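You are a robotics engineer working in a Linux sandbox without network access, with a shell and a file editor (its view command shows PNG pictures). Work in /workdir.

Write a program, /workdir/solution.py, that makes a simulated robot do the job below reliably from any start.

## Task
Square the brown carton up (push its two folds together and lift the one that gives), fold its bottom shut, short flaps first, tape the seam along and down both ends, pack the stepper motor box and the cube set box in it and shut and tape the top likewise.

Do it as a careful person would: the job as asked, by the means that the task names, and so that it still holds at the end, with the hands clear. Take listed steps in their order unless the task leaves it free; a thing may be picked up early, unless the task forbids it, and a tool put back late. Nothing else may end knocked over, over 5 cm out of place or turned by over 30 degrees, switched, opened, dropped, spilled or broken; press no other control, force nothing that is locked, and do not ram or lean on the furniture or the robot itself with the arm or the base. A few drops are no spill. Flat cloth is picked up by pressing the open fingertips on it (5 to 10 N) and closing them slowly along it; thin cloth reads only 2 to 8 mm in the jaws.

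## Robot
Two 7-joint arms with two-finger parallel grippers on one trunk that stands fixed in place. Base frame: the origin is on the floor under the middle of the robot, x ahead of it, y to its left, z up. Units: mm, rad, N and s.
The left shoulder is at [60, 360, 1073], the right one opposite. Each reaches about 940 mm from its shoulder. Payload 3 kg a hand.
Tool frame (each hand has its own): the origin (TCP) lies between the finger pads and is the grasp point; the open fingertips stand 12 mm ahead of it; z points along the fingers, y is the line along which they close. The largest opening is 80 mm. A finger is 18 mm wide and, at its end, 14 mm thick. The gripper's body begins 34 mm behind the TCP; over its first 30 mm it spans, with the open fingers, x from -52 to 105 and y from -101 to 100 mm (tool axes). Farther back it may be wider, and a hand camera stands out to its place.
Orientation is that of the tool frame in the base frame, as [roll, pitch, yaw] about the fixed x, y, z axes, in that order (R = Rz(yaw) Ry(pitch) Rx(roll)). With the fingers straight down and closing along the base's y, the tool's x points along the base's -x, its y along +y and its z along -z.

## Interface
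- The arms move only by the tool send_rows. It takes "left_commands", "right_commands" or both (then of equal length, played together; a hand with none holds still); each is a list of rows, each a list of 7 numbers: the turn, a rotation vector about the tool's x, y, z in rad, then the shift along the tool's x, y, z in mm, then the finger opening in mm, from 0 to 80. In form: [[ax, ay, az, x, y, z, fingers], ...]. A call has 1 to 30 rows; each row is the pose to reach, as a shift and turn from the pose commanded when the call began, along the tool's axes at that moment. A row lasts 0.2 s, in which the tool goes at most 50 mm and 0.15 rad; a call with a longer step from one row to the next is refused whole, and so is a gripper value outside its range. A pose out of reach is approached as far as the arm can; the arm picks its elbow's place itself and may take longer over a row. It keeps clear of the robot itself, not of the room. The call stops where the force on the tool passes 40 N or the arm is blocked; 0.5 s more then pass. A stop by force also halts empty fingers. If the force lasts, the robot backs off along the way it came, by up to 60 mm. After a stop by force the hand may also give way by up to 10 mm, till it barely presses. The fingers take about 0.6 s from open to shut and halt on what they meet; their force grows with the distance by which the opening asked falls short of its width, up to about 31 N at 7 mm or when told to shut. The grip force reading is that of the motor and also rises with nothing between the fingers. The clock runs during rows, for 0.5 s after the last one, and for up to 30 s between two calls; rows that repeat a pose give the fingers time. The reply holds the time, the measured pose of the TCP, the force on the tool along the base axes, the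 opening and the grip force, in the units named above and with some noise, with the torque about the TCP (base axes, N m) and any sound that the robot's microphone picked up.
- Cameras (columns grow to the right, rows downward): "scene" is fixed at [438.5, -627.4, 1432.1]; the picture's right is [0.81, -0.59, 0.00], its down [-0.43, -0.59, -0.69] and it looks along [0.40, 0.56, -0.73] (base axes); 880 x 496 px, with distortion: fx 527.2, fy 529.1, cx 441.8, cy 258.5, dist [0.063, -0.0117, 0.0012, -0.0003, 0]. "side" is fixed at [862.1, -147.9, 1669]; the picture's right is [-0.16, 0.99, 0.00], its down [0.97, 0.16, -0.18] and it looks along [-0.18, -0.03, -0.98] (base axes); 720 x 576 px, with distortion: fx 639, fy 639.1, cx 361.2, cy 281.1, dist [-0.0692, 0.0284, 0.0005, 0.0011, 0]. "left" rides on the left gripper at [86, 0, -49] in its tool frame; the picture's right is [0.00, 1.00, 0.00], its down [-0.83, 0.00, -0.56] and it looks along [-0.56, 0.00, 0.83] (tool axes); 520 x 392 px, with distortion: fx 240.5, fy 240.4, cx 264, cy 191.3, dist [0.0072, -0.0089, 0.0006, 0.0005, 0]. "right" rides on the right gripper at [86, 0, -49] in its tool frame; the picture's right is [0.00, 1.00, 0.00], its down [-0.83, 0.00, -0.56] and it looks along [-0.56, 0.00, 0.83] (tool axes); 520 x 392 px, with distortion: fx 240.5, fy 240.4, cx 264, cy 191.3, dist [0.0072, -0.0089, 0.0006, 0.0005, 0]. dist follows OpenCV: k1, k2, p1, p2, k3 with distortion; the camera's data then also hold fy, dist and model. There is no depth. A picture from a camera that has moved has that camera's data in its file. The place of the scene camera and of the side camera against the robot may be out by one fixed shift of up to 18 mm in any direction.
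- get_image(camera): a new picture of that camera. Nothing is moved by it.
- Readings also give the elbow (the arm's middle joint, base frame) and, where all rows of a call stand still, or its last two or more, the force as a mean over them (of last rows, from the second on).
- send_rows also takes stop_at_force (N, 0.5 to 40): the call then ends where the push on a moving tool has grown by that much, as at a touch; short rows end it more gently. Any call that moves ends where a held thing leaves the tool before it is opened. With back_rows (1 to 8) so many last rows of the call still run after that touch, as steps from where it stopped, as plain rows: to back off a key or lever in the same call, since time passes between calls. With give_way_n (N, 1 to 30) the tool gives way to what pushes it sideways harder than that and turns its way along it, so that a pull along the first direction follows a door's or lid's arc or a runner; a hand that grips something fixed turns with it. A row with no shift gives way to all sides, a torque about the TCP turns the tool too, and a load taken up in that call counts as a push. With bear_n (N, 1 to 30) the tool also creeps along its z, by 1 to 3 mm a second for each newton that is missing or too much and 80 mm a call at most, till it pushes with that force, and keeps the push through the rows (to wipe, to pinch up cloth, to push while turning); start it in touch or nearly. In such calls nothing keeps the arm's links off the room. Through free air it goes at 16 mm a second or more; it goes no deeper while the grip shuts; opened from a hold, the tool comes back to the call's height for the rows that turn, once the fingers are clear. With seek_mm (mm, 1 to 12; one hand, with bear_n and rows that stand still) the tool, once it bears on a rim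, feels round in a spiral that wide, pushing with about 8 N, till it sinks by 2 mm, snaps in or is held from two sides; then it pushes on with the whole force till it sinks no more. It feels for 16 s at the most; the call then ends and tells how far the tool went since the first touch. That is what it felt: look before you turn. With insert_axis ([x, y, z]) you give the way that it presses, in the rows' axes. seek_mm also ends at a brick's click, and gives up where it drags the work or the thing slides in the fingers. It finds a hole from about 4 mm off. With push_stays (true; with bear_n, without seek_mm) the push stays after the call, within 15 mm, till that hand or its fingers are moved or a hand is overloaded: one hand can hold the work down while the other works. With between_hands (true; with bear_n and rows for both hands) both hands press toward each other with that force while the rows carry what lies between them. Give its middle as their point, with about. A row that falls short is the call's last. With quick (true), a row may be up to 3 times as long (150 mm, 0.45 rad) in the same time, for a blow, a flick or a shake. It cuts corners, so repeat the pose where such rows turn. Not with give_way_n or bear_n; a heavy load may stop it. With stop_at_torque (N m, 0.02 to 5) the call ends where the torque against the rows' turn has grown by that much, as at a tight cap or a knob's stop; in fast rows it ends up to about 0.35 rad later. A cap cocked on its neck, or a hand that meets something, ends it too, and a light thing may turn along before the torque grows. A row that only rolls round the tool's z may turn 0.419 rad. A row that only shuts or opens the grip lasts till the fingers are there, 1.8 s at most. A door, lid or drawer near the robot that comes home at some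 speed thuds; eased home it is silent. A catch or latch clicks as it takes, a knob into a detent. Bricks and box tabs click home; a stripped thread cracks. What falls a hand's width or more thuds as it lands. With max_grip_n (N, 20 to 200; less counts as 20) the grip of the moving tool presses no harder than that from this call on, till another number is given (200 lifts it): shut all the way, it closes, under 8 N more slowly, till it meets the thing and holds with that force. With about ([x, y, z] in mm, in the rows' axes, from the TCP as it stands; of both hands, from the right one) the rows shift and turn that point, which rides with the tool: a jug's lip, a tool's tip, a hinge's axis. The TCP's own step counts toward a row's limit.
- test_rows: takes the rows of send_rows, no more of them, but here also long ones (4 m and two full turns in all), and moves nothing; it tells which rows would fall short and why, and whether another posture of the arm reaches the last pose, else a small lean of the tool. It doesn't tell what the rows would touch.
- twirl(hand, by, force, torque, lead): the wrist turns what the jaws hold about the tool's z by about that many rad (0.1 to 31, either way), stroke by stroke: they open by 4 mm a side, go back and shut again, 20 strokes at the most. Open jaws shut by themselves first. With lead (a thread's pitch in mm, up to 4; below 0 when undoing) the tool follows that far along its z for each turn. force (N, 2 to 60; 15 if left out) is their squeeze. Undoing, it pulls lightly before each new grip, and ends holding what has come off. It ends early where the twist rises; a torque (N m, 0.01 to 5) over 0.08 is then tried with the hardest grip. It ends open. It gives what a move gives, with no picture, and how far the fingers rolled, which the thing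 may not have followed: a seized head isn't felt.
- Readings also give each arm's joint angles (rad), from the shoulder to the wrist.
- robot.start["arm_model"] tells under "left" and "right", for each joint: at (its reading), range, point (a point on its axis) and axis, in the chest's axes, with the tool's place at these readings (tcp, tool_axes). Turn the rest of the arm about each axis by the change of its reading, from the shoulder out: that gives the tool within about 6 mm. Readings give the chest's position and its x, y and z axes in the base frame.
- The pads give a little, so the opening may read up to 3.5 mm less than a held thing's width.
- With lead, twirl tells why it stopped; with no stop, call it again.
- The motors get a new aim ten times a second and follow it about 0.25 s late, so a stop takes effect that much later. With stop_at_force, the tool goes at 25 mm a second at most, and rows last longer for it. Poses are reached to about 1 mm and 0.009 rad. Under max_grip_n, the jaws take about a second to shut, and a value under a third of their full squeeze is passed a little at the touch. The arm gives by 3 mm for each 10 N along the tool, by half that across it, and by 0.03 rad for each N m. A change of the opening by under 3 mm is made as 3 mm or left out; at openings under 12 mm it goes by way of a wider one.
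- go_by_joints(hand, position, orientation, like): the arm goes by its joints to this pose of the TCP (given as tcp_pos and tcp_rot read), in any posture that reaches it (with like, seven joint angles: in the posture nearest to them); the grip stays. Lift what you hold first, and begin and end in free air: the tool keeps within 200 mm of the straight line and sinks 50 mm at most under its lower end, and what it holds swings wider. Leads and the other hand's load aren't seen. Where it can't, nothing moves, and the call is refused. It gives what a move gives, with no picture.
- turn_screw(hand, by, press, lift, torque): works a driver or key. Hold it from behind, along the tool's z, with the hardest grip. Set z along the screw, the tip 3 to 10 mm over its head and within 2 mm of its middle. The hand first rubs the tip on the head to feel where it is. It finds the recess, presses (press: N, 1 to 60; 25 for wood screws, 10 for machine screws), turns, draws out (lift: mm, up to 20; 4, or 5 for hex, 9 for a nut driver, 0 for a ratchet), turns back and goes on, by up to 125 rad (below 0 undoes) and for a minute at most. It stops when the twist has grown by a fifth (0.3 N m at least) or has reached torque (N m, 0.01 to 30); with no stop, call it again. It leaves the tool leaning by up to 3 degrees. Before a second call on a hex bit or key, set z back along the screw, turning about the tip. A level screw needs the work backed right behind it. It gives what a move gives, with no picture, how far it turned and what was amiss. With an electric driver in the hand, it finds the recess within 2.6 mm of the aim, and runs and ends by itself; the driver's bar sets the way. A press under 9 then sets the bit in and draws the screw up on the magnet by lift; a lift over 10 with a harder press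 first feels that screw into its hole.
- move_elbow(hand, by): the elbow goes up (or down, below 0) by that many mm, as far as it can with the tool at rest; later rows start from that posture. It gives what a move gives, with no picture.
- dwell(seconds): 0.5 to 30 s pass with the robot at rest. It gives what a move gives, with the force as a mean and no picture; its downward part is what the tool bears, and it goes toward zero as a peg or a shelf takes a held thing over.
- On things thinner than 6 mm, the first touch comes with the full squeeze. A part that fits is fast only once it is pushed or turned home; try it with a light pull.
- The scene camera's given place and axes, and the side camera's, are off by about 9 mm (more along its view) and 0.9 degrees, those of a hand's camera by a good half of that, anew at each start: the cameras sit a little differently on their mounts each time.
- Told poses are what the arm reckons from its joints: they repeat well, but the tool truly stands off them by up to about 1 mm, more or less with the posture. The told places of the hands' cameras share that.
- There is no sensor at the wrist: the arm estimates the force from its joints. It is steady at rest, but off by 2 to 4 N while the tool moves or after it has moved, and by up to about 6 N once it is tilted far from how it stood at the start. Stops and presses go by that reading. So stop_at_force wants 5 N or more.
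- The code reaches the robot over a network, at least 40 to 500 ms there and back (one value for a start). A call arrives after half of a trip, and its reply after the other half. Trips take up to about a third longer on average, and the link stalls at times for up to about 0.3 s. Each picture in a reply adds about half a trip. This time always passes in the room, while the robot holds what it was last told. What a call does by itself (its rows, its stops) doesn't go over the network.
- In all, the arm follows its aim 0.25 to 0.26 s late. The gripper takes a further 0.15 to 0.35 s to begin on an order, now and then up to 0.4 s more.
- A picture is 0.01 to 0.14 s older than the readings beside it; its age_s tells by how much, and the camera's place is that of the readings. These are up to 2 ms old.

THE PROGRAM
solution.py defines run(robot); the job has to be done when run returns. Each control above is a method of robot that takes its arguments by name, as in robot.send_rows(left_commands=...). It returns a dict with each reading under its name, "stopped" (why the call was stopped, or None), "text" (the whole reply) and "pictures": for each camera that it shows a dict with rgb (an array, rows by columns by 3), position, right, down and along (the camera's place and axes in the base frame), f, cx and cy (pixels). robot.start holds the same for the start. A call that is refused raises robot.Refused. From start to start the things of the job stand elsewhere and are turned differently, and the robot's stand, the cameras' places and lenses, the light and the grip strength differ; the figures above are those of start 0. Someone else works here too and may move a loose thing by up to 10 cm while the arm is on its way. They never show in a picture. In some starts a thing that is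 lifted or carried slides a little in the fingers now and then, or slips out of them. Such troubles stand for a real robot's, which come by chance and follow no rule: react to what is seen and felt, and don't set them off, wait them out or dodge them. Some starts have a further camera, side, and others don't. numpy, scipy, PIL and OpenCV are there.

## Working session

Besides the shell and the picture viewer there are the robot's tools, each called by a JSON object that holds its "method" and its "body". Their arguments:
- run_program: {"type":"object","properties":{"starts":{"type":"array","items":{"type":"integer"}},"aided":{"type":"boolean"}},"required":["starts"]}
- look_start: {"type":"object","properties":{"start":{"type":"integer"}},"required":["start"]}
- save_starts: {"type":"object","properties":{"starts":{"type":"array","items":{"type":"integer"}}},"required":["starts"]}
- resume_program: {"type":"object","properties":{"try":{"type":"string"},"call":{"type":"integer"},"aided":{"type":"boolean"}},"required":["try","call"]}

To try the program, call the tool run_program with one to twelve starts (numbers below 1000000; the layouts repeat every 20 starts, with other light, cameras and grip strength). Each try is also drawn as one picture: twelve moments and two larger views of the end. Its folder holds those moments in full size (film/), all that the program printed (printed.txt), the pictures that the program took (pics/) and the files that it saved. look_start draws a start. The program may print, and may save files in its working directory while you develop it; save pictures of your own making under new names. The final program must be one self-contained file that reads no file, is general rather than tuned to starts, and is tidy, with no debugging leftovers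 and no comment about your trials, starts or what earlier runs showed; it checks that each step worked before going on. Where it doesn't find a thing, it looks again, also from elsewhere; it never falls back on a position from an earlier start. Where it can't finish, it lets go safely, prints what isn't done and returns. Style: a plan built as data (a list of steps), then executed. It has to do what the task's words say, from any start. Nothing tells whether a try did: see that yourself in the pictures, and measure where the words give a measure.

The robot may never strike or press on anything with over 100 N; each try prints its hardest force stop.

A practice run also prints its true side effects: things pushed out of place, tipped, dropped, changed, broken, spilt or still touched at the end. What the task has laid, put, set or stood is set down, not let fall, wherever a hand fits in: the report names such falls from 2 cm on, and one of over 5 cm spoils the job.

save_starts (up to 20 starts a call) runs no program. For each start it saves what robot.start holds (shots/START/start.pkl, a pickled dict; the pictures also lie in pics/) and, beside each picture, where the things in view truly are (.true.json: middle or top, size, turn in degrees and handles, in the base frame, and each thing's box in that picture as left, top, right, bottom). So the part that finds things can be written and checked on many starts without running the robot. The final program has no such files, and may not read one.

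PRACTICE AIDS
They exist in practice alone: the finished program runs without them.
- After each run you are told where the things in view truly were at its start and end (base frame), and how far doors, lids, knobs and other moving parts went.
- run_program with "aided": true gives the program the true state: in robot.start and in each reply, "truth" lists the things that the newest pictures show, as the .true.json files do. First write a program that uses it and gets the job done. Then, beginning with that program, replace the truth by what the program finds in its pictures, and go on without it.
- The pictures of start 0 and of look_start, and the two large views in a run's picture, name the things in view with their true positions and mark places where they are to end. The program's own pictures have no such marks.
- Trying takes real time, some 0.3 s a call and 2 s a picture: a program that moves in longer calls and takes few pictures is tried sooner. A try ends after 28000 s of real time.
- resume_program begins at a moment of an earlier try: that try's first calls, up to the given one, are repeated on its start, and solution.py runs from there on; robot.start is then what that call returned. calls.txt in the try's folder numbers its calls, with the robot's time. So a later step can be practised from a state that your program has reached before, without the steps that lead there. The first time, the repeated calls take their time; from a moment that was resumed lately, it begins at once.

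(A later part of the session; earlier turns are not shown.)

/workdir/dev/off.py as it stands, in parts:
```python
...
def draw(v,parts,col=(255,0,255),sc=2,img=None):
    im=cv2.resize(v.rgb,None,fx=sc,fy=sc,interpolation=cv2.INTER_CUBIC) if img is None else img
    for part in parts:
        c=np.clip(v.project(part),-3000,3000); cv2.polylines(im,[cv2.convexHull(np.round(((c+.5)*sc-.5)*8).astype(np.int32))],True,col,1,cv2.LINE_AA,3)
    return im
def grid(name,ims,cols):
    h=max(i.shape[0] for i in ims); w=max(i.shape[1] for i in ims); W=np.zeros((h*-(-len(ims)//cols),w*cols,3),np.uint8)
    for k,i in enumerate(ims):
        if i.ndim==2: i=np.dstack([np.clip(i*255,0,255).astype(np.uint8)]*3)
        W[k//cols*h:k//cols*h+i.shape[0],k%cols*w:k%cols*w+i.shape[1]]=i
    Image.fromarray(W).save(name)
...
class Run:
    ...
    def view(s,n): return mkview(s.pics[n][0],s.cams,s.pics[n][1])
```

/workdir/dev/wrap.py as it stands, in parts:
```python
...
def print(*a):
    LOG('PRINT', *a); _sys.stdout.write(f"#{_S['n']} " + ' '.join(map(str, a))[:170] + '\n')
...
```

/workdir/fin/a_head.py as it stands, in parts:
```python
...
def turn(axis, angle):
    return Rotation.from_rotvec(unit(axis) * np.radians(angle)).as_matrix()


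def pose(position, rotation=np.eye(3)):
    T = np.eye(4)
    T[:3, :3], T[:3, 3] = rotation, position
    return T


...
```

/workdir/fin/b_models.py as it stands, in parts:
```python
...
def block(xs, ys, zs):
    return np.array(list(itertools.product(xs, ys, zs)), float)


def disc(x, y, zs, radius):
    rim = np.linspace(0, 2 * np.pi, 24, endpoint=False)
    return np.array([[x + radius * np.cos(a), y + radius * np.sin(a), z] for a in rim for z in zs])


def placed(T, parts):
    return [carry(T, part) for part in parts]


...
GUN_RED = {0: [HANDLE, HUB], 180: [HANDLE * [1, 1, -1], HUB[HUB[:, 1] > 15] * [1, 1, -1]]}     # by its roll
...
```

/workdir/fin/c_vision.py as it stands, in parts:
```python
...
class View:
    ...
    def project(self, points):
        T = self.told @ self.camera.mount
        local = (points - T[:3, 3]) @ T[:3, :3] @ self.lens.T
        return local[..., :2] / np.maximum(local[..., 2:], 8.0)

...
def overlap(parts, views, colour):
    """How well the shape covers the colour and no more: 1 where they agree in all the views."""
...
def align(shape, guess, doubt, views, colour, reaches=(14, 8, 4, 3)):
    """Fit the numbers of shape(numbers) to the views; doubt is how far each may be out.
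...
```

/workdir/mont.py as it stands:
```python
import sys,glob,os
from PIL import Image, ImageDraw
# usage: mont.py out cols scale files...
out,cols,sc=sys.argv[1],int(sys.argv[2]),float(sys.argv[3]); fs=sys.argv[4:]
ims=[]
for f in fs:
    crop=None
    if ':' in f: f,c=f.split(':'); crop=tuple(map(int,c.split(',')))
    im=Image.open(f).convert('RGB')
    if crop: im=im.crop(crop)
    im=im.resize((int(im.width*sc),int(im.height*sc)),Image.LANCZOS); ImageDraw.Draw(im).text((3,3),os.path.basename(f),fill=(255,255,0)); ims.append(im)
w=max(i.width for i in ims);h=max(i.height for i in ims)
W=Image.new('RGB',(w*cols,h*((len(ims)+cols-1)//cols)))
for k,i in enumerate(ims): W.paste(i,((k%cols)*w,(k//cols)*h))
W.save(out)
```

```bash
cd /workdir; cat lg.sh; ./lg.sh 041_start4 143 260 170; ls runs/041_start4/pics
```

```text
#!/bin/bash
# lg.sh run from to [width]
awk -v a=$2 -v b=$3 '{n=substr($1,2)+0} n>=a && n<=b' runs/$1/log.txt | grep -v " test " | sed 's/ run_tape tape//; s/ take_gun tape/ take/; s/ travel look/ look/' | cut -c1-${4:-200}
#144 308s  travel rest let_go withdraw l[500,360,1080] e[0.2,0.4,0.5] F[-2,1,0] o79.9 r[500,-360,1080] e[0.2,0.1,-0.1] F[-2,0,0] o79.9 
#145 310s go_b ease withdraw l[500,360,1080] e[0.3,-0.2,0.2] F[-1,1,1] o79.9 r[500,-360,1080] e[0.3,0.1,-0.3] F[-2,-0,0] o79.9 
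#146 312s go_b ease withdraw l[500,360,1080] e[0.2,-0.1,0.3] F[-0,1,1] o79.9 r[500,-360,1080] e[0.2,0,-0.3] F[-3,-1,-2] o79.9 T[-0.04,-0.26,-0.1] 
#147 313s  travel rest let_go withdraw l[500,360,1080] e[0.2,-0.1,0.4] F[-0,1,1] o79.9 r[500,-360,1080] e[0.1,-0.1,-0.2] F[-3,-1,-2] o79.9 T[-0.03,-0.26,-0.11] 
#148 314s go_b ease withdraw l[500,360,1080] e[0.2,-0.1,0.4] F[-0,1,1] o79.9 r[500,-360,1080] e[0.1,-0.1,-0.2] F[-3,-1,-2] o79.9 T[-0.05,-0.24,-0.1] 
#149 314s go_b ease withdraw l[500,360,1080] e[0.2,-0.1,0.4] F[-0,1,1] o79.9 r[500,-360,1080] e[0.1,-0.1,-0.2] F[-3,-1,-2] o79.9 T[-0.02,-0.26,-0.08] 
#150 315s  travel rest let_go withdraw l[500,360,1080] e[0.2,-0.1,0.4] F[-0,1,1] o79.9 r[500,-360,1080] e[0.1,-0.1,-0.2] F[-3,-1,-2] o79.9 T[-0.03,-0.26,-0.12] 
#151 316s go_b ease withdraw l[500,360,1080] e[0.2,-0.1,0.4] F[-0,1,1] o79.9 r[500,-360,1080] e[0.1,-0.1,-0.2] F[-3,-1,-2] o79.9 T[-0.03,-0.27,-0.12] 
#152 317s go_b ease withdraw l[500,360,1080] e[0.2,-0.1,0.4] F[-0,2,1] o79.9 r[500,-360,1080] e[0.1,-0.1,-0.2] F[-3,-1,-2] o79.9 T[-0.03,-0.27,-0.11] 
#153 318s  travel rest let_go withdraw l[500,360,1080] e[0.2,-0.1,0.4] F[-0,1,1] o79.9 r[500,-360,1080] e[0.1,-0.1,-0.2] F[-3,-0,-2] o79.9 T[-0.05,-0.25,-0.12] 
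#154 319s go_b ease withdraw l[500,360,1080] e[0.2,-0.1,0.4] F[-0,1,1] o79.9 r[500,-360,1080] e[0.1,-0.1,-0.2] F[-3,-1,-2] o79.9 T[-0.03,-0.25,-0.11] 
#155 320s go_b ease withdraw l[500,360,1080] e[0.2,-0.1,0.4] F[-0,1,1] o79.9 r[500,-360,1080] e[0.1,-0.1,-0.2] F[-3,-1,-2] o79.9 T[-0.01,-0.26,-0.1] 
#156 321s  travel rest let_go withdraw l[500,360,1080] e[0.2,-0.1,0.4] F[-0,1,1] o79.9 r[500,-360,1080] e[0.1,-0.1,-0.2] F[-3,-1,-2] o79.9 T[-0.01,-0.28,-0.12] 
#157 322s go_b ease withdraw l[500,360,1080] e[0.2,-0.1,0.4] F[-0,1,1] o79.9 r[500,-360,1080] e[0.1,-0.1,-0.2] F[-3,-1,-2] o79.9 T[-0.03,-0.27,-0.11] 
#158 322s go_b ease withdraw l[500,360,1080] e[0.2,-0.1,0.4] F[-0,1,1] o79.9 r[500,-360,1080] e[0.1,-0.1,-0.2] F[-3,-1,-2] o79.9 T[-0.01,-0.25,-0.11] 
#159 323s  travel rest let_go withdraw l[500,360,1080] e[0.2,-0.1,0.4] F[-0,1,1] o79.9 r[500,-360,1080] e[0.1,-0.1,-0.2] F[-3,-1,-2] o79.9 T[-0.01,-0.28,-0.1] 
#160 324s go_b ease withdraw l[500,360,1080] e[0.2,-0.1,0.4] F[-0,1,1] o79.9 r[500,-360,1080] e[0.1,-0.1,-0.2] F[-3,-1,-2] o79.9 T[0,-0.26,-0.11] 
#161 325s go_b ease withdraw l[500,360,1080] e[0.2,-0.1,0.4] F[-0,1,1] o79.9 r[500,-360,1080] e[0.1,-0.1,-0.2] F[-3,-1,-2] o79.9 T[-0.02,-0.27,-0.11] 
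#162 326s  travel rest let_go withdraw l[500,360,1080] e[0.2,-0.1,0.4] F[-0,1,1] o79.9 r[500,-360,1080] e[0.1,-0.1,-0.2] F[-3,-1,-2] o79.9 T[-0.01,-0.25,-0.09] 
#163 327s go_b ease withdraw l[500,360,1080] e[0.2,-0.1,0.4] F[-0,1,1] o79.9 r[500,-360,1080] e[0.1,-0.1,-0.2] F[-3,-1,-2] o79.9 T[0.01,-0.26,-0.12] 
#164 328s go_b ease withdraw l[500,360,1080] e[0.2,-0.1,0.4] F[-0,1,1] o79.9 r[500,-360,1080] e[0.1,-0.1,-0.2] F[-3,-1,-2] o79.9 T[-0.03,-0.26,-0.11] 
#165 329s  travel rest let_go withdraw l[500,360,1080] e[0.2,-0.1,0.4] F[-0,1,1] o79.9 r[500,-360,1080] e[0.1,-0.1,-0.2] F[-3,-0,-2] o79.9 T[-0.04,-0.26,-0.1] 
#166 330s go_b ease withdraw l[500,360,1080] e[0.2,-0.1,0.4] F[-0,1,1] o79.9 r[500,-360,1080] e[0.1,-0.1,-0.2] F[-3,-1,-2] o79.9 T[-0.01,-0.26,-0.12] 
#167 330s go_b ease withdraw l[500,360,1080] e[0.2,-0.1,0.4] F[-0,1,1] o79.9 r[500,-360,1080] e[0.1,-0.1,-0.2] F[-3,-0,-2] o79.9 T[-0.03,-0.25,-0.12] 
#167 STEP 8 p1
#169 333s  look see_gun _p1 l[500,360,1080] e[0.2,-0.1,0.5] F[-1,1,-0] o79.9 T[0.09,-0.25,0.01] r[682,-440,980] e[0.4,0.1,-0.6] F[-3,-1,-1] o79.9 T[0.02,-0.27,0.06] 
#170 pic right look see_gun _p1  C[686.5,-78.5,856] y166.0 t90 w87 b(53,94,53,95) S[645,347,765] y0.0 Q[795,347,755] y-180.0 G[804,-451,769] y4.0
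#170 = find_gun T[803.4,-451.3,768.4] y4.0 z0.0 0.4s
#172 336s  travel grip_gun shift_gun _p1 r[759,-472,878] e[-0,-0.5,-0.5] F[-3,-0,-2] o60.1 T[0.01,-0.27,-0.08] 
#173 pic right grip_gun shift_gun _p1  C[686.5,-78.5,856] y166.0 t90 w87 b(53,94,53,95) S[645,347,765] y0.0 Q[795,347,755] y-180.0 G[804,-451,769] y4.0
#173 = refit_gun (T[804,-451.1,768.4] y4.1 z0.0 0.89) 0.0s
#174 338s  grip_gun shift_gun _p1 r[760,-472,814] e[0.7,-0.2,0.5] F[-3,0,-1] o60.1 
#175 340s  grip_gun shift_gun _p1 r[759,-472,768] e[-0.2,-0.3,-0] F[-1,-0,-1] o60.1 
#176 342s  jaws grip_gun shift_gun _p1 r[759,-472,768] e[-0.4,-0.2,-0] F[-4,-2,-2] o22.1 T[0.12,-0.34,-0.14] 
#177 347s  shift_gun _p1 r[672,-478,784] e[-0.5,0.4,0.2] F[-2,-1,-7] o22.1 T[0.22,-0.03,-0.15] 
#178 349s  release_gun shift_gun _p1 r[673,-478,769] e[0,0.1,-0.1] F[-3,-0,-4] o22.1 
#179 352s  jaws release_gun shift_gun _p1 r[673,-478,769] e[0,0.1,-0.1] F[-2,-2,-1] o60.1 T[0.17,-0.26,-0.06] 
#180 353s  release_gun shift_gun _p1 r[673,-479,879] e[0,-0.2,0.5] F[-2,-1,-0] o60.1 T[-0.08,-0.36,0.01] 
#182 354s  look see_gun _p1 l[500,360,1080] e[0.5,-0.2,0.2] F[-1,-0,0] o79.9 T[0.16,-0.13,-0.17] r[673,-478,979] e[0.1,0.1,-0.3] F[-3,-3,0] o60.1 T[0.26,-0.28,-0.16] 
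#183 358s  look see_gun _p1 l[500,360,1080] e[0.2,-0.1,0.4] F[-1,0,-0] o79.9 r[617,-470,970] e[0.3,-0.3,0.1] F[-2,-1,-2] o79.9 
#184 pic right look see_gun _p1  C[686.5,-78.5,856] y166.0 t90 w87 b(53,94,53,95) S[645,347,765] y0.0 Q[795,347,755] y-180.0 G[690,-525,769] y-90.0
#184 = find_gun T[689.4,-524.4,768.4] y-89.6 z0.0 0.4s
#185 359s  travel rest _p1 l[500,360,1080] e[0.3,-0.1,0.4] F[-1,0,-0] o79.9 r[616,-470,978] e[-0,-0.4,-0.4] F[-2,1,-1] o79.9 T[-0.27,-0.08,-0.22] 
#186 362s  travel rest _p1 l[500,360,1080] e[0.1,-0.2,0.4] F[-1,1,0] o79.9 r[500,-361,1080] e[-0.4,-1,-0.1] F[-2,-0,-1] o79.9 T[0.01,-0.27,0] 
#188 368s  travel grip_gun flip_gun _p1 r[671,-391,878] e[-0.5,-0.6,0.1] F[-4,-0,-1] o60.1 T[-0.32,-0.15,-0.01] 
#189 pic right grip_gun flip_gun _p1  C[686.5,-78.5,856] y166.0 t90 w87 b(53,94,53,95) S[645,347,765] y0.0 Q[795,347,755] y-180.0 G[690,-525,769] y-90.0
#189 = refit_gun (T[689.3,-525.5,768.4] y-90.0 z0.0 0.92) 0.0s
#190 369s  grip_gun flip_gun _p1 r[672,-391,813] e[-0.5,0.1,-0.2] F[-5,-2,-1] o60.1 T[-0.06,-0.29,0.05] 
#191 371s  grip_gun flip_gun _p1 r[672,-392,769] e[-0,-0.6,0.2] F[-6,-1,-2] o60.1 T[-0.39,-0.4,0.23] 
#192 374s  jaws grip_gun flip_gun _p1 r[672,-392,769] e[-0,-0.6,0.3] F[-5,-1,-2] o22.1 T[-0.36,-0.29,0.25] 
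#193 380s  flip_gun _p1 r[672,-469,1073] e[0.1,-0.7,0.1] F[-1,-1,-7] o21.8 T[-0.07,0.26,-0.12] 
#194 382s  flip_gun _p1 r[673,-490,1074] e[0.6,-0.6,-0] F[-2,1,-8] o21.8 T[-0.24,0.27,-0.17] 
#195 389s  flip_gun _p1 r[672,-658,872] e[-0.8,-0.2,-0.5] F[-3,1,-3] o22.1 T[0.25,0.1,-0.15] 
#196 392s  flip_gun _p1 r[673,-678,783] e[-0.6,0.3,-0.3] F[0,0,-2] o22.1 T[0.31,0.3,-0.01] 
#197 394s  release_gun flip_gun _p1 r[673,-678,770] e[-0.4,0,0.6] F[-3,1,-2] o22.1 
#198 396s  jaws release_gun flip_gun _p1 r[673,-678,769] e[-0.3,0,0.1] F[-1,-0,-1] o60.1 
#199 397s  release_gun flip_gun _p1 r[673,-679,878] e[-0.5,-0.2,-0.9] F[-2,-0,-1] o60.1 
#201 399s  look _p1 l[500,360,1080] e[0,-0.5,0] F[-1,1,1] o79.9 T[-0.38,-0.11,-0.36] r[673,-678,981] e[-0.2,0.2,0.1] F[-1,1,-2] o60.1 
#202 404s  look _p1 l[500,360,1080] e[-0.1,0,0] F[-2,0,1] o79.9 T[-0.04,-0.27,-0.21] r[617,-524,970] e[-0.1,0.3,-0.7] F[-2,-2,0] o79.9 
#203 pic right look _p1  C[686.5,-78.5,856] y166.0 t90 w87 b(53,-,-,-) S[645,347,765] y0.0 Q[795,347,755] y-180.0 G[688,-536,767] y91.0 t176
#203 = find_gun T[691.2,-528.7,768.4] y85.6 z0.0 0.4s
#205 406s  look _p1 l[500,360,1080] e[0,-0.1,0] F[-2,0,1] o79.9 T[-0.04,-0.28,-0.21] r[617,-524,978] e[-0.3,-0,-0.1] F[-3,-1,-0] o79.9 T[0.02,-0.27,0.02] 
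#206 407s  look _p1 l[500,360,1080] e[0.2,0.1,0.1] F[-1,2,0] o79.9 T[-0.15,-0.21,-0.21] r[534,-500,1013] e[0.1,-0.8,-0.4] F[-3,-1,0] o79.9 T[-0.02,-0.3,-0.14] 
#207 pic right look _p1  C[686.5,-78.5,856] y166.0 t90 w87 b(53,-,-,-) S[645,347,765] y0.0 Q[795,347,755] y-180.0 G[688,-536,767] y91.0 t176
#207 = find_gun T[685.5,-534.9,768.4] y87.0 z0.0 0.3s
#209 411s  look _p1 l[500,360,1080] e[0,0.4,0.1] F[-1,1,1] o79.9 r[623,-445,1015] e[-0.1,0.4,-0.4] F[-2,0,-2] o79.9 
#210 pic right look _p1  C[686.5,-78.5,856] y166.0 t90 w87 b(53,94,53,95) S[645,347,765] y0.0 Q[795,347,755] y-180.0 G[688,-536,767] y91.0 t176
#210 = find_gun None 0.4s
#212 415s  look _p1 l[500,360,1080] e[0,0.2,0.1] F[-0,1,0] o79.9 T[-0.22,-0.16,-0.11] r[579,-594,1015] e[-0.5,-0.7,-0.1] F[-4,0,-2] o79.9 T[-0.12,-0.28,-0.05] 
#213 pic right look _p1  Cfront[706,-9,856] y166.0 t90 S[645,347,765] y0.0 Q[795,347,755] y-180.0 G[688,-536,767] y91.0 t176
#213 = find_gun T[685.7,-535,768.4] y88.1 z0.0 0.4s
#215 418s  look _p1 l[549,201,1138] e[-0.2,-0,-0.5] F[-1,2,-1] o79.9 T[-0.34,0.03,-0.19] r[551,-351,1137] e[0.1,0,0] F[-2,1,-0] o79.9 T[-0.25,-0.15,0.01] 
#216 pic left look _p1  C[686.5,-78.5,856] y166.0 t90 w87 b(53,94,53,95) S[645,347,765] y0.0 Q[795,347,755] y-180.0 G[688,-536,767] y91.0 t176
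#217 pic right look _p1  C[686.5,-78.5,856] y166.0 t90 w87 b(53,94,53,95) S[645,347,765] y0.0 Q[795,347,755] y-180.0 G[688,-536,767] y91.0 t176
#217 = find_gun T[688.8,-527.8,768.4] y86.7 z0.0 0.4s
#218 421s  travel rest let_go withdraw l[500,360,1080] e[-0.5,0.2,0] F[-1,2,-0] o79.9 T[-0.2,-0.2,-0.34] r[500,-360,1080] e[-0.2,0.4,0.2] F[-2,-0,-1] o79.9 T[-0.07,-0.34,
#219 422s go_b ease withdraw l[500,360,1080] e[-0.5,0.1,0.1] F[-2,2,-0] o79.9 T[-0.2,-0.2,-0.36] r[500,-360,1080] e[-0.2,0.5,0.2] F[-2,-0,-1] o79.9 T[-0.04,-0.33,-0.03] 
#220 424s go_b ease withdraw l[500,360,1080] e[-0.5,0,0.1] F[-2,1,-0] o79.9 T[-0.25,-0.17,-0.36] r[500,-360,1080] e[-0.1,0.3,-0.2] F[-3,-1,0] o79.9 T[0,-0.25,-0.09] 
#220 STEP 9 back
#222 427s  look see_gun return_gun l[500,360,1080] e[-0.1,-0.2,0] F[-1,2,-0] o79.9 T[-0.18,-0.27,-0.36] r[619,-560,971] e[0.3,0.2,0.3] F[-2,1,-0] o79.9 T[-0.04,-0.3,-0.07
#223 pic right look see_gun return_gun  C[686.5,-78.5,856] y166.0 t90 w87 b(53,-,-,-) S[645,347,765] y0.0 Q[795,347,755] y-180.0 G[688,-536,767] y91.0 t176
#223 = find_gun T[685.8,-535.3,768.4] y88.8 z0.0 0.4s
#224 429s  travel rest bring_gun return_gun l[500,360,1080] e[-0.1,-0.2,-0.1] F[-1,2,-0] o79.9 T[-0.16,-0.18,-0.28] r[618,-560,978] e[-0.2,-0.1,-0.3] F[-2,-0,-1] o79.9 T[
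#225 431s  travel rest bring_gun return_gun l[500,360,1080] e[-0.2,-0.1,-0.1] F[-1,2,-0] o79.9 T[-0.09,-0.39,-0.13] r[500,-360,1080] e[0,0.2,0.3] F[-3,0,0] o79.9 
#227 436s  travel grip_gun shift_gun bring_gun retu r[668,-581,878] e[0.2,0.1,-0.1] F[-3,-0,-1] o60.1 T[0.01,-0.23,-0.11] 
#228 pic right grip_gun shift_gun bring_gun return_gun  C[686.5,-78.5,856] y166.0 t90 w87 S[645,347,765] y0.0 Q[795,347,755] y-180.0 G[688,-536,767] y91.0 t176
#228 = refit_gun (T[686.5,-536.7,768.4] y90.4 z0.0 0.77) 0.0s
#229 438s  grip_gun shift_gun bring_gun return_gun r[670,-583,814] e[-0,0.1,0.6] F[-1,1,-1] o60.1 
#230 439s  grip_gun shift_gun bring_gun return_gun r[672,-584,805] e[1.8,-1.2,36.7] F[-1,-2,0] o60.1 T[-0.18,-0.3,-0.19] STOP stopped in row 5 (right hand): the force on 
#230 PRINT Trouble (back): the fingers met something over the tape gun.
#231 441s  jaws let_go withdraw l[500,360,1080] e[-0.2,-0.1,0] F[0,2,-1] o79.9 r[670,-583,804] e[-1.5,1.2,-0.9] F[-3,-0,-2] o79.9 T[-0.06,-0.34,-0.13] 
#232 443s  travel rest let_go withdraw l[500,360,1080] e[0,-0.2,-0.1] F[0,2,-0] o79.9 T[-0.24,0.09,-0.32] r[672,-582,979] e[0,1.8,-1.1] F[-4,-1,-0] o79.9 
#233 447s  travel rest let_go withdraw l[500,360,1080] e[-0.2,-0.1,-0.1] F[-0,1,0] o79.9 T[-0.05,0.01,-0.37] r[501,-359,1080] e[0.7,1.3,0.3] F[-2,-0,-2] o79.9 
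#234 448s go_b ease withdraw l[500,360,1080] e[-0.2,-0.1,0] F[-0,1,0] o79.9 T[-0.06,0.02,-0.36] r[501,-359,1080] e[0.9,1.2,0.1] F[-3,-0,-2] o79.9 
#235 449s go_b ease withdraw l[500,360,1080] e[-0.2,-0.1,0] F[-1,2,0] o79.9 T[-0.12,-0.05,-0.4] r[500,-359,1080] e[-0.3,0.6,0] F[-2,-0,-1] o79.9 
#235 STEP 9 back
#237 453s  look see_carton l[604,18,1063] e[0.2,-0.3,-0] F[-0,2,-1] o79.9 r[750,-191,1063] e[-0.3,-0.1,-0.4] F[-2,0,-3] o79.9 T[-0.03,-0.27,-0.12] 
#238 pic left look see_carton  C[686.5,-78.5,856] y166.0 t90 w87 b(53,94,53,95) S[645,347,765] y0.0 Q[795,347,755] y-180.0 G[687,-535,767] y91.0 t176
#239 pic right look see_carton  C[686.5,-78.5,856] y166.0 t90 w87 b(53,94,53,95) S[645,347,765] y0.0 Q[795,347,755] y-180.0 G[687,-535,767] y91.0 t176
#239 = find_carton C[686.6,-79.5] y-13.7 w88.2 f[53,94,53,93] r0 p0 b739.4 0.5s
#241 459s  look see_gun return_gun l[500,360,1080] e[-0.3,0,-0.1] F[-0,1,0] o79.9 T[-0.26,-0.04,-0.21] r[615,-552,970] e[-0.5,-0.3,-0] F[-4,0,0] o79.9 T[-0.22,-0.3,-0.07]
#242 pic right look see_gun return_gun  C[686.5,-78.5,856] y166.0 t90 w87 b(53,-,-,-) S[645,347,765] y0.0 Q[795,347,755] y-180.0 G[687,-535,767] y91.0 t176
#242 = find_gun T[685.2,-534.4,768.4] y88.8 z0.0 0.4s
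#243 461s  travel rest bring_gun return_gun l[500,360,1080] e[-0.2,0,-0.1] F[0,1,0] o79.9 T[-0.28,-0.04,-0.19] r[616,-552,977] e[-0.4,-0,-0.1] F[-3,-1,-2] o79.9 
#244 463s  travel rest bring_gun return_gun l[500,360,1080] e[-0.3,0,0] F[0,2,-1] o79.9 r[499,-360,1080] e[-0.6,0.4,-0.3] F[-2,-2,1] o79.9 
#246 468s  travel grip_gun shift_gun bring_gun retu r[667,-580,878] e[-0.3,0.1,-0.3] F[-2,-1,-1] o60.1 T[0.22,-0.03,-0.21] 
#247 pic right grip_gun shift_gun bring_gun return_gun  C[686.5,-78.5,856] y166.0 t90 w87 S[645,347,765] y0.0 Q[795,347,755] y-180.0 G[687,-535,767] y91.0 t176
#247 = refit_gun (T[685.5,-535.8,768.4] y90.4 z0.0 0.78) 0.0s
#248 470s  grip_gun shift_gun bring_gun return_gun r[669,-583,814] e[0.2,-0.7,1] F[-4,2,-0] o60.1 T[-0.11,-0.35,-0.06] 
#249 472s  grip_gun shift_gun bring_gun return_gun r[670,-582,805] e[1.6,-0.5,36.3] F[-3,-1,1] o60.1 T[-0.04,-0.43,-0.16] STOP stopped in row 5 (right hand): the force on
#249 PRINT Trouble (back): the fingers met something over the tape gun.
#250 474s  jaws let_go withdraw l[500,360,1080] e[-0.2,0,-0.1] F[-1,1,-1] o79.9 T[-0.35,-0.19,0] r[669,-582,804] e[-1.7,0.6,-0.3] F[-3,0,0] o79.9 T[0.03,-0.28,-0.09] 
#251 475s  travel rest let_go withdraw l[500,360,1080] e[0.1,-0.1,-0.2] F[-1,1,-1] o79.9 T[-0.34,-0.18,0] r[671,-582,978] e[0.7,0.5,-0.8] F[-3,-1,-1] o79.9 
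#252 479s  travel rest let_go withdraw l[500,360,1080] e[-0.2,0,-0.1] F[-0,1,-0] o79.9 T[-0.21,-0.13,0.04] r[501,-361,1081] e[0.6,-0.8,1.2] F[-1,1,-1] o79.9 
#253 480s go_b ease withdraw l[500,360,1080] e[-0.2,0,0] F[-0,1,-1] o79.9 T[-0.24,-0.13,0.04] r[501,-361,1081] e[0.7,-0.8,1.1] F[-1,1,-1] o79.9 T[-0.22,-0.08,-0.1] 
#254 481s go_b ease withdraw l[500,360,1080] e[-0.3,0,0] F[-1,0,-1] o79.9 T[-0.22,-0.15,-0.03] r[500,-360,1080] e[-0.3,0.2,0] F[-2,-1,-1] o79.9 
#254 PRINT Not done: back; ready; tape; ret; check.
175_right.json
175_right.png
204_right.json
204_right.png
207_right.json
207_right.png
219_right.json
219_right.png
225_right.json
225_right.png
240_right.json
240_right.png
244_right.json
244_right.png
248_right.json
248_right.png
251_right.json
251_right.png
254_left.json
254_left.png
255_right.json
255_right.png
261_right.json
261_right.png
267_right.json
267_right.png
277_left.json
277_left.png
278_right.json
278_right.png
282_right.json
282_right.png
287_right.json
287_right.png
```

View /workdir/runs/041_start4/film.png

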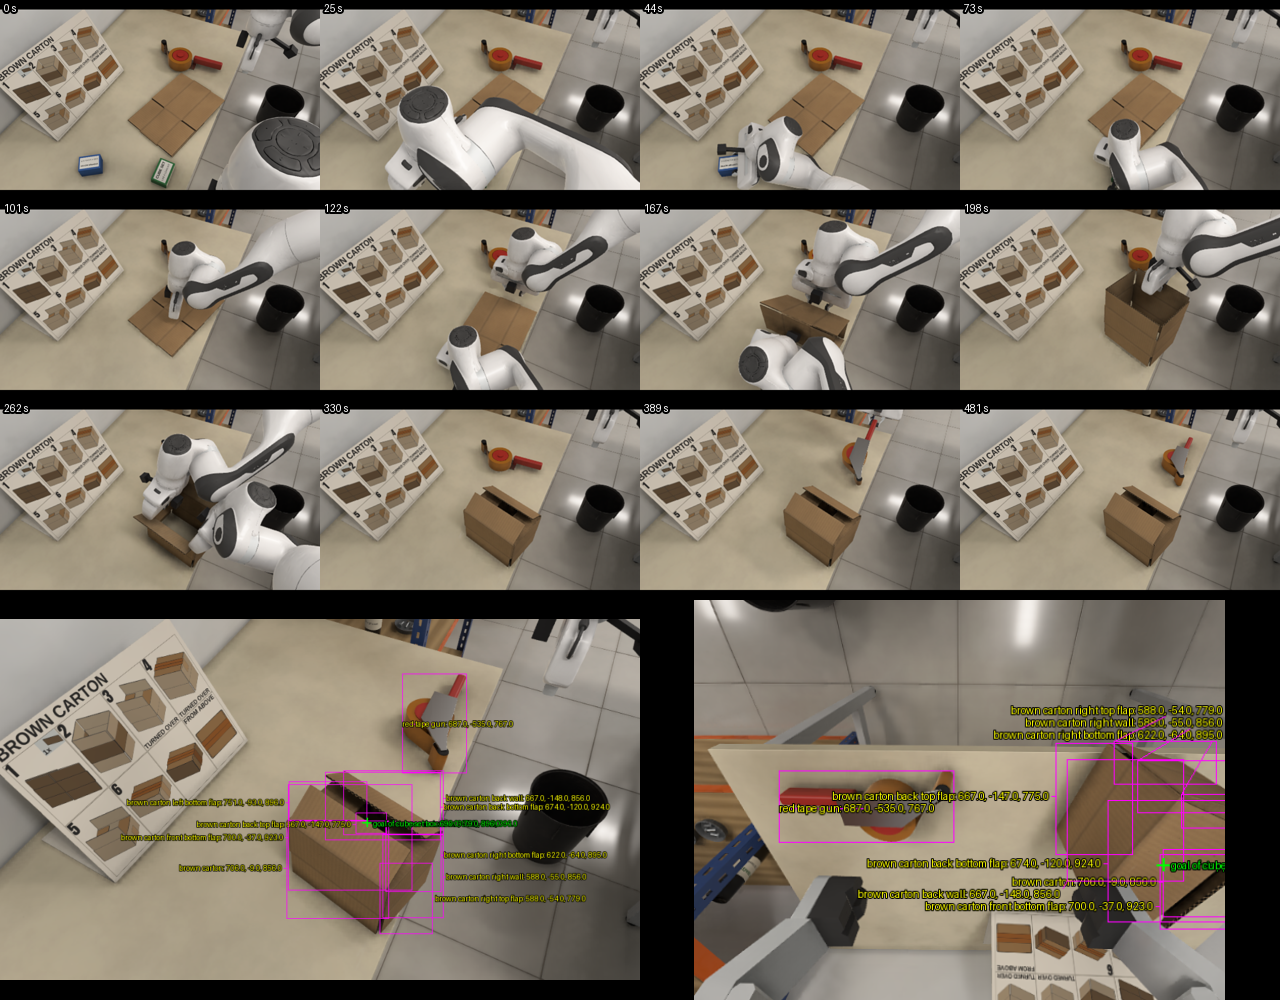

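```bash
cd /workdir; cat dev/off.py | head -60; python mont.py tmp/m.png 3 1 runs/041_start4/pics/{240,244,248,251,255,267}_right.png
```

```text
"""offline helpers on the final program's parts"""
import json,glob,pickle,time,sys
from PIL import Image
for f in sorted(glob.glob('/workdir/fin/[abc]_*.py')): exec(open(f).read())
np.set_printoptions(precision=2,suppress=True,linewidth=170)
def loadp(path):
    p=json.load(open(path.replace('.png','.json'))); p['rgb']=np.array(Image.open(path).convert('RGB')); return p
def toolof(p):
    R=np.column_stack([p['right'],p['down'],p['along']])@CAMERA_AXES.T; return pose(np.array(p['position'])-R@CAMERA_PLACE,R)
def mkview(path,cams,opening=80):
    p=loadp(path); v=View(p,cams['left' if 'left' in path else 'right'],toolof(p),opening); v.rgb=cv2.undistort(p['rgb'],v.lens,np.array(p['dist'])); v.name=path; return v
def draw(v,parts,col=(255,0,255),sc=2,img=None):
    im=cv2.resize(v.rgb,None,fx=sc,fy=sc,interpolation=cv2.INTER_CUBIC) if img is None else img
    for part in parts:
        c=np.clip(v.project(part),-3000,3000); cv2.polylines(im,[cv2.convexHull(np.round(((c+.5)*sc-.5)*8).astype(np.int32))],True,col,1,cv2.LINE_AA,3)
    return im
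def grid(name,ims,cols):
    h=max(i.shape[0] for i in ims); w=max(i.shape[1] for i in ims); W=np.zeros((h*-(-len(ims)//cols),w*cols,3),np.uint8)
    for k,i in enumerate(ims):
        if i.ndim==2: i=np.dstack([np.clip(i*255,0,255).astype(np.uint8)]*3)
        W[k//cols*h:k//cols*h+i.shape[0],k%cols*w:k%cols*w+i.shape[1]]=i
    Image.fromarray(W).save(name)
def unpack(v):
    if not isinstance(v,dict): return v
    k=v.get('_')
    if k is None: return {a:unpack(x) for a,x in v.items()}
    if k=='array': return np.array(v['v'])
    if k=='Camera': c=Camera(); vars(c).update(unpack(v['v'])); return c
    x=[unpack(y) for y in v['v']]
    return tuple(x) if k=='tuple' else x if k=='list' else globals()[k](*x)
class Run:
    def __init__(s,d):
        s.d=d=d if '/' in d else '/workdir/runs/'+d; s.log=json.load(open(d+'/log.json'))
        s.states={x['step']:unpack(x['state']) for x in s.log['states']}; s.cams=s.states[max(s.states)]['cameras']
        fs=[f for f in sorted(glob.glob(d+'/pics/*.png'),key=lambda f:int(f.split('/')[-1].split('_')[0]))]
        fs=fs[-len(s.log['pics']):]; s.pics={p[0]:(f,p[2],p[3]) for f,p in zip(fs,s.log['pics'])}
        assert all(p[1] in f for f,p in zip(fs,s.log['pics']))
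    def view(s,n): return mkview(s.pics[n][0],s.cams,s.pics[n][1])
```

View /workdir/tmp/m.png

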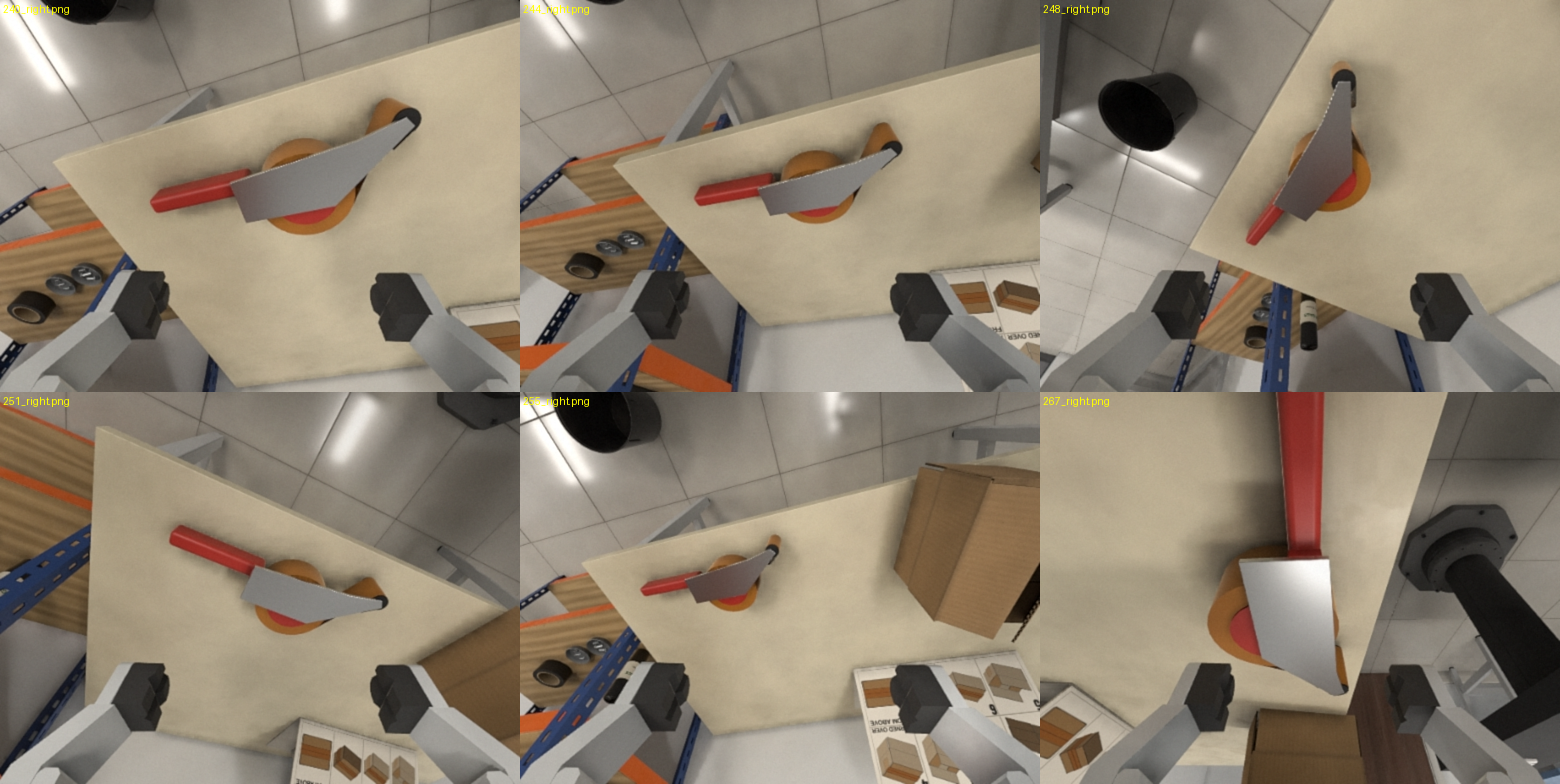

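```bash
cd /workdir; cat > tmp/g1.py <<'E'
exec(open('dev/off.py').read())
R=Run('041_start4')
ns=[203,207,210,213,217,223,228,242]
for n in ns[:1]:
    print([t for t in R.pics[n][2] if 'gun' in t['name']] if isinstance(R.pics[n][2],list) else R.pics[n][2])
vs=[R.view(n) for n in ns]
G=pose([687.5,-535.5,767],turn(Z,91)@turn(X,180))
ims=[]
for v in vs:
    im=draw(v,placed(G,GUN_RED[180]),sc=3)
    c=v.project(G[None,:3,3])[0]*3
    x0,y0=int(max(c[0]-380,0)),int(max(c[1]-250,0))
    ims.append(im[y0:y0+500,x0:x0+760])
grid('tmp/m.png',ims[:4]+ims[6:7]+ims[4:5],2)
E
python tmp/g1.py
```

```text
[{'name': 'red tape gun', 'centre': [688.0, -536.0, 767.0], 'size': [307.0, 125.0, 58.0], 'yaw': 91.0, 'tilt': 176, 'foot_top_z': [727.0, 808.0], 'handles': [[672.0, -630.0, 761.0]]}]
```

View /workdir/tmp/m.png

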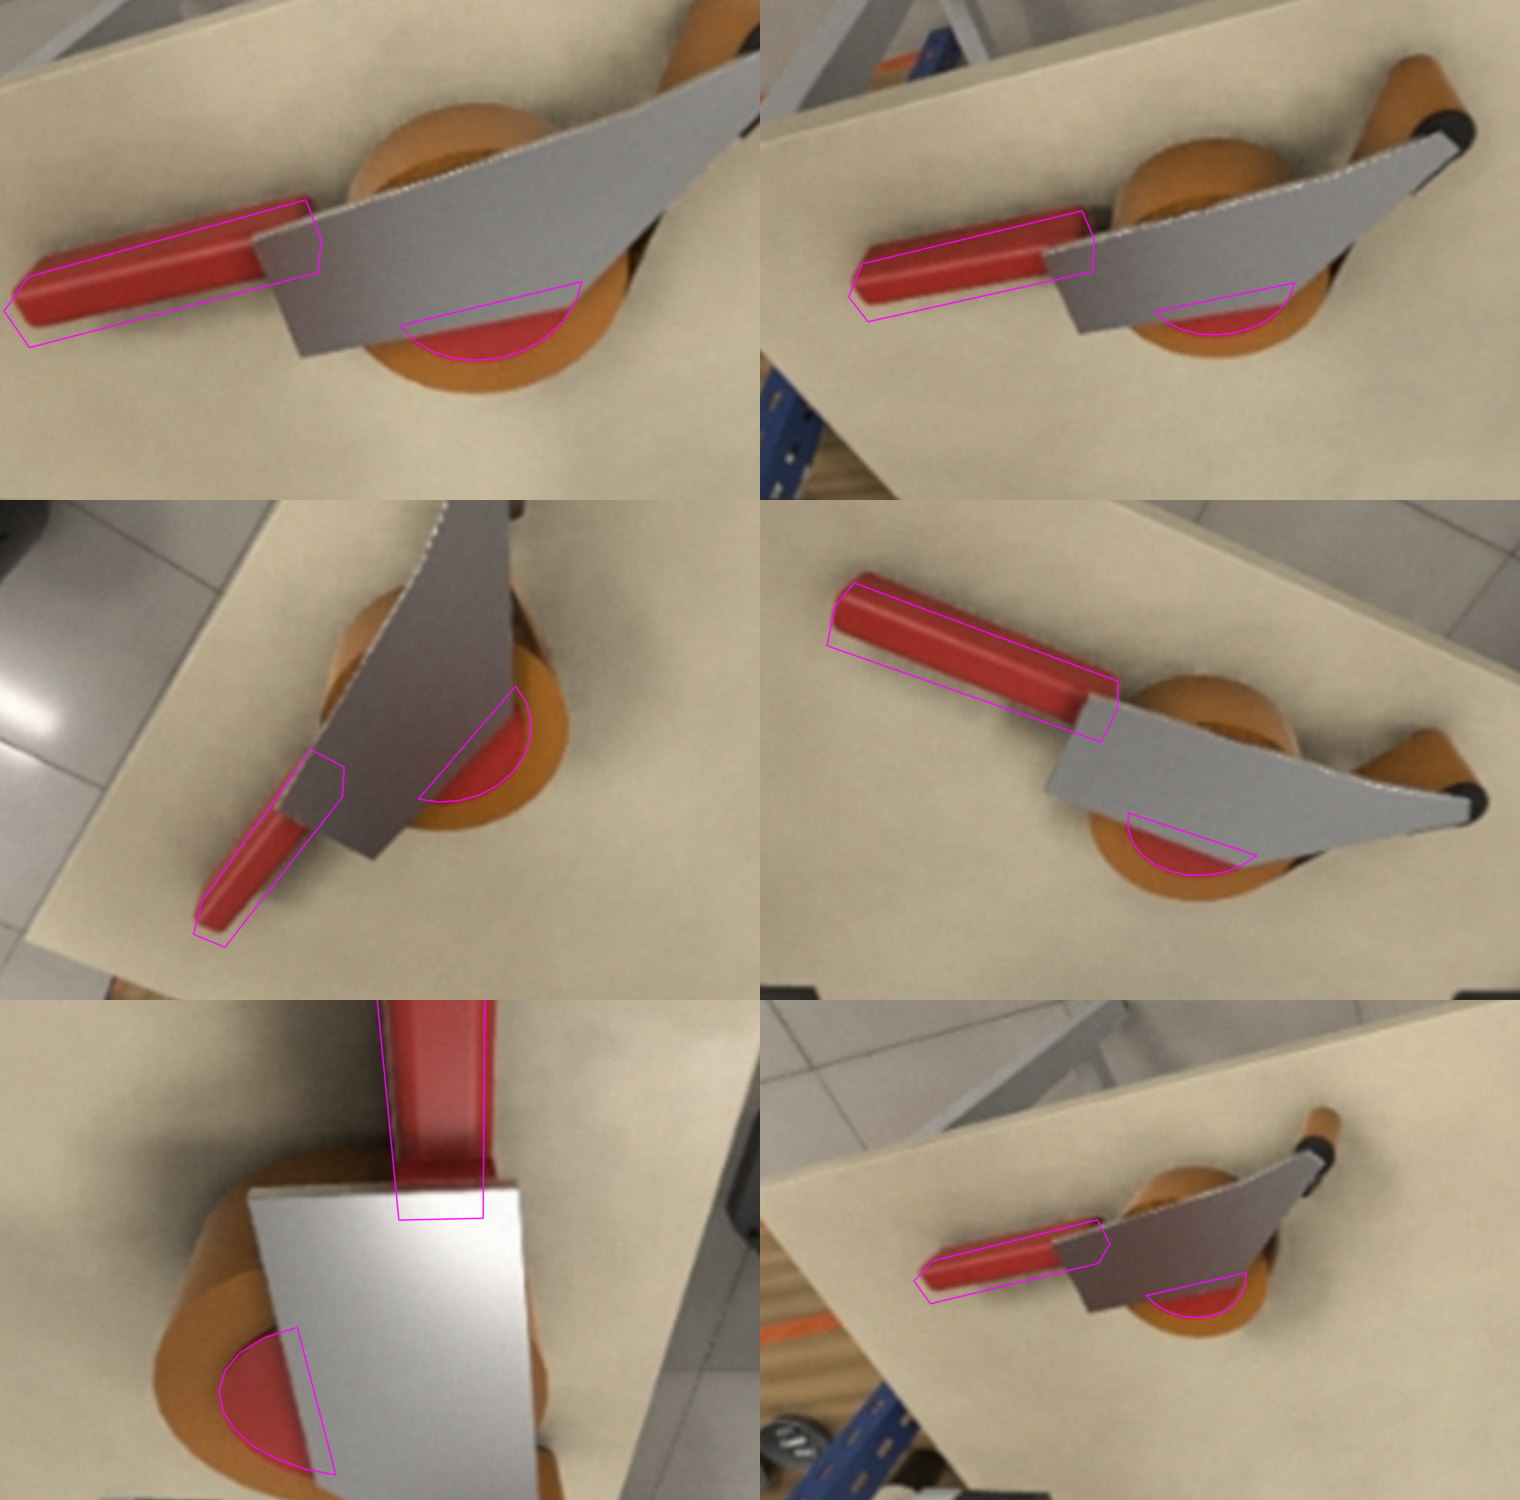

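```bash
cd /workdir; cat > tmp/g2.py <<'E'
exec(open('dev/off.py').read())
R=Run('041_start4')
ns=[203,207,210,213,217,223,228,242]
vs=[R.view(n) for n in ns]
G=pose([687.3,-535.6,768.4],turn(Z,90.8)@turn(X,180)@turn(Y,4))
def shape(n):
    x0,x1,y0,y1,z0,z1,hz,cut,hx,hy=n
    h=disc(hx,hy,(hz,),36.4); k=h[:,1]>20
    d=np.sqrt(max(36.4**2-(cut-hy)**2,1))
    h=np.vstack([h[k],[[hx-d,cut,hz],[hx+d,cut,hz]]])
    return placed(G,[block((x0,x1),(y0,y1),(z0,z1)),h])
n,fit=align(shape,(-150.5,-45,-26.5,-7,-9,17,-24,20,36.2,10),[5]*10,vs,'red')
print(n,fit,overlap(shape(n),vs,'red'))
E
python tmp/g2.py
```

```text
[-151.85  -46.77  -28.35   -7.7   -12.01   10.44  -25.73   24.35   35.85    6.98] 0.8829787234042553 0.8680612
```

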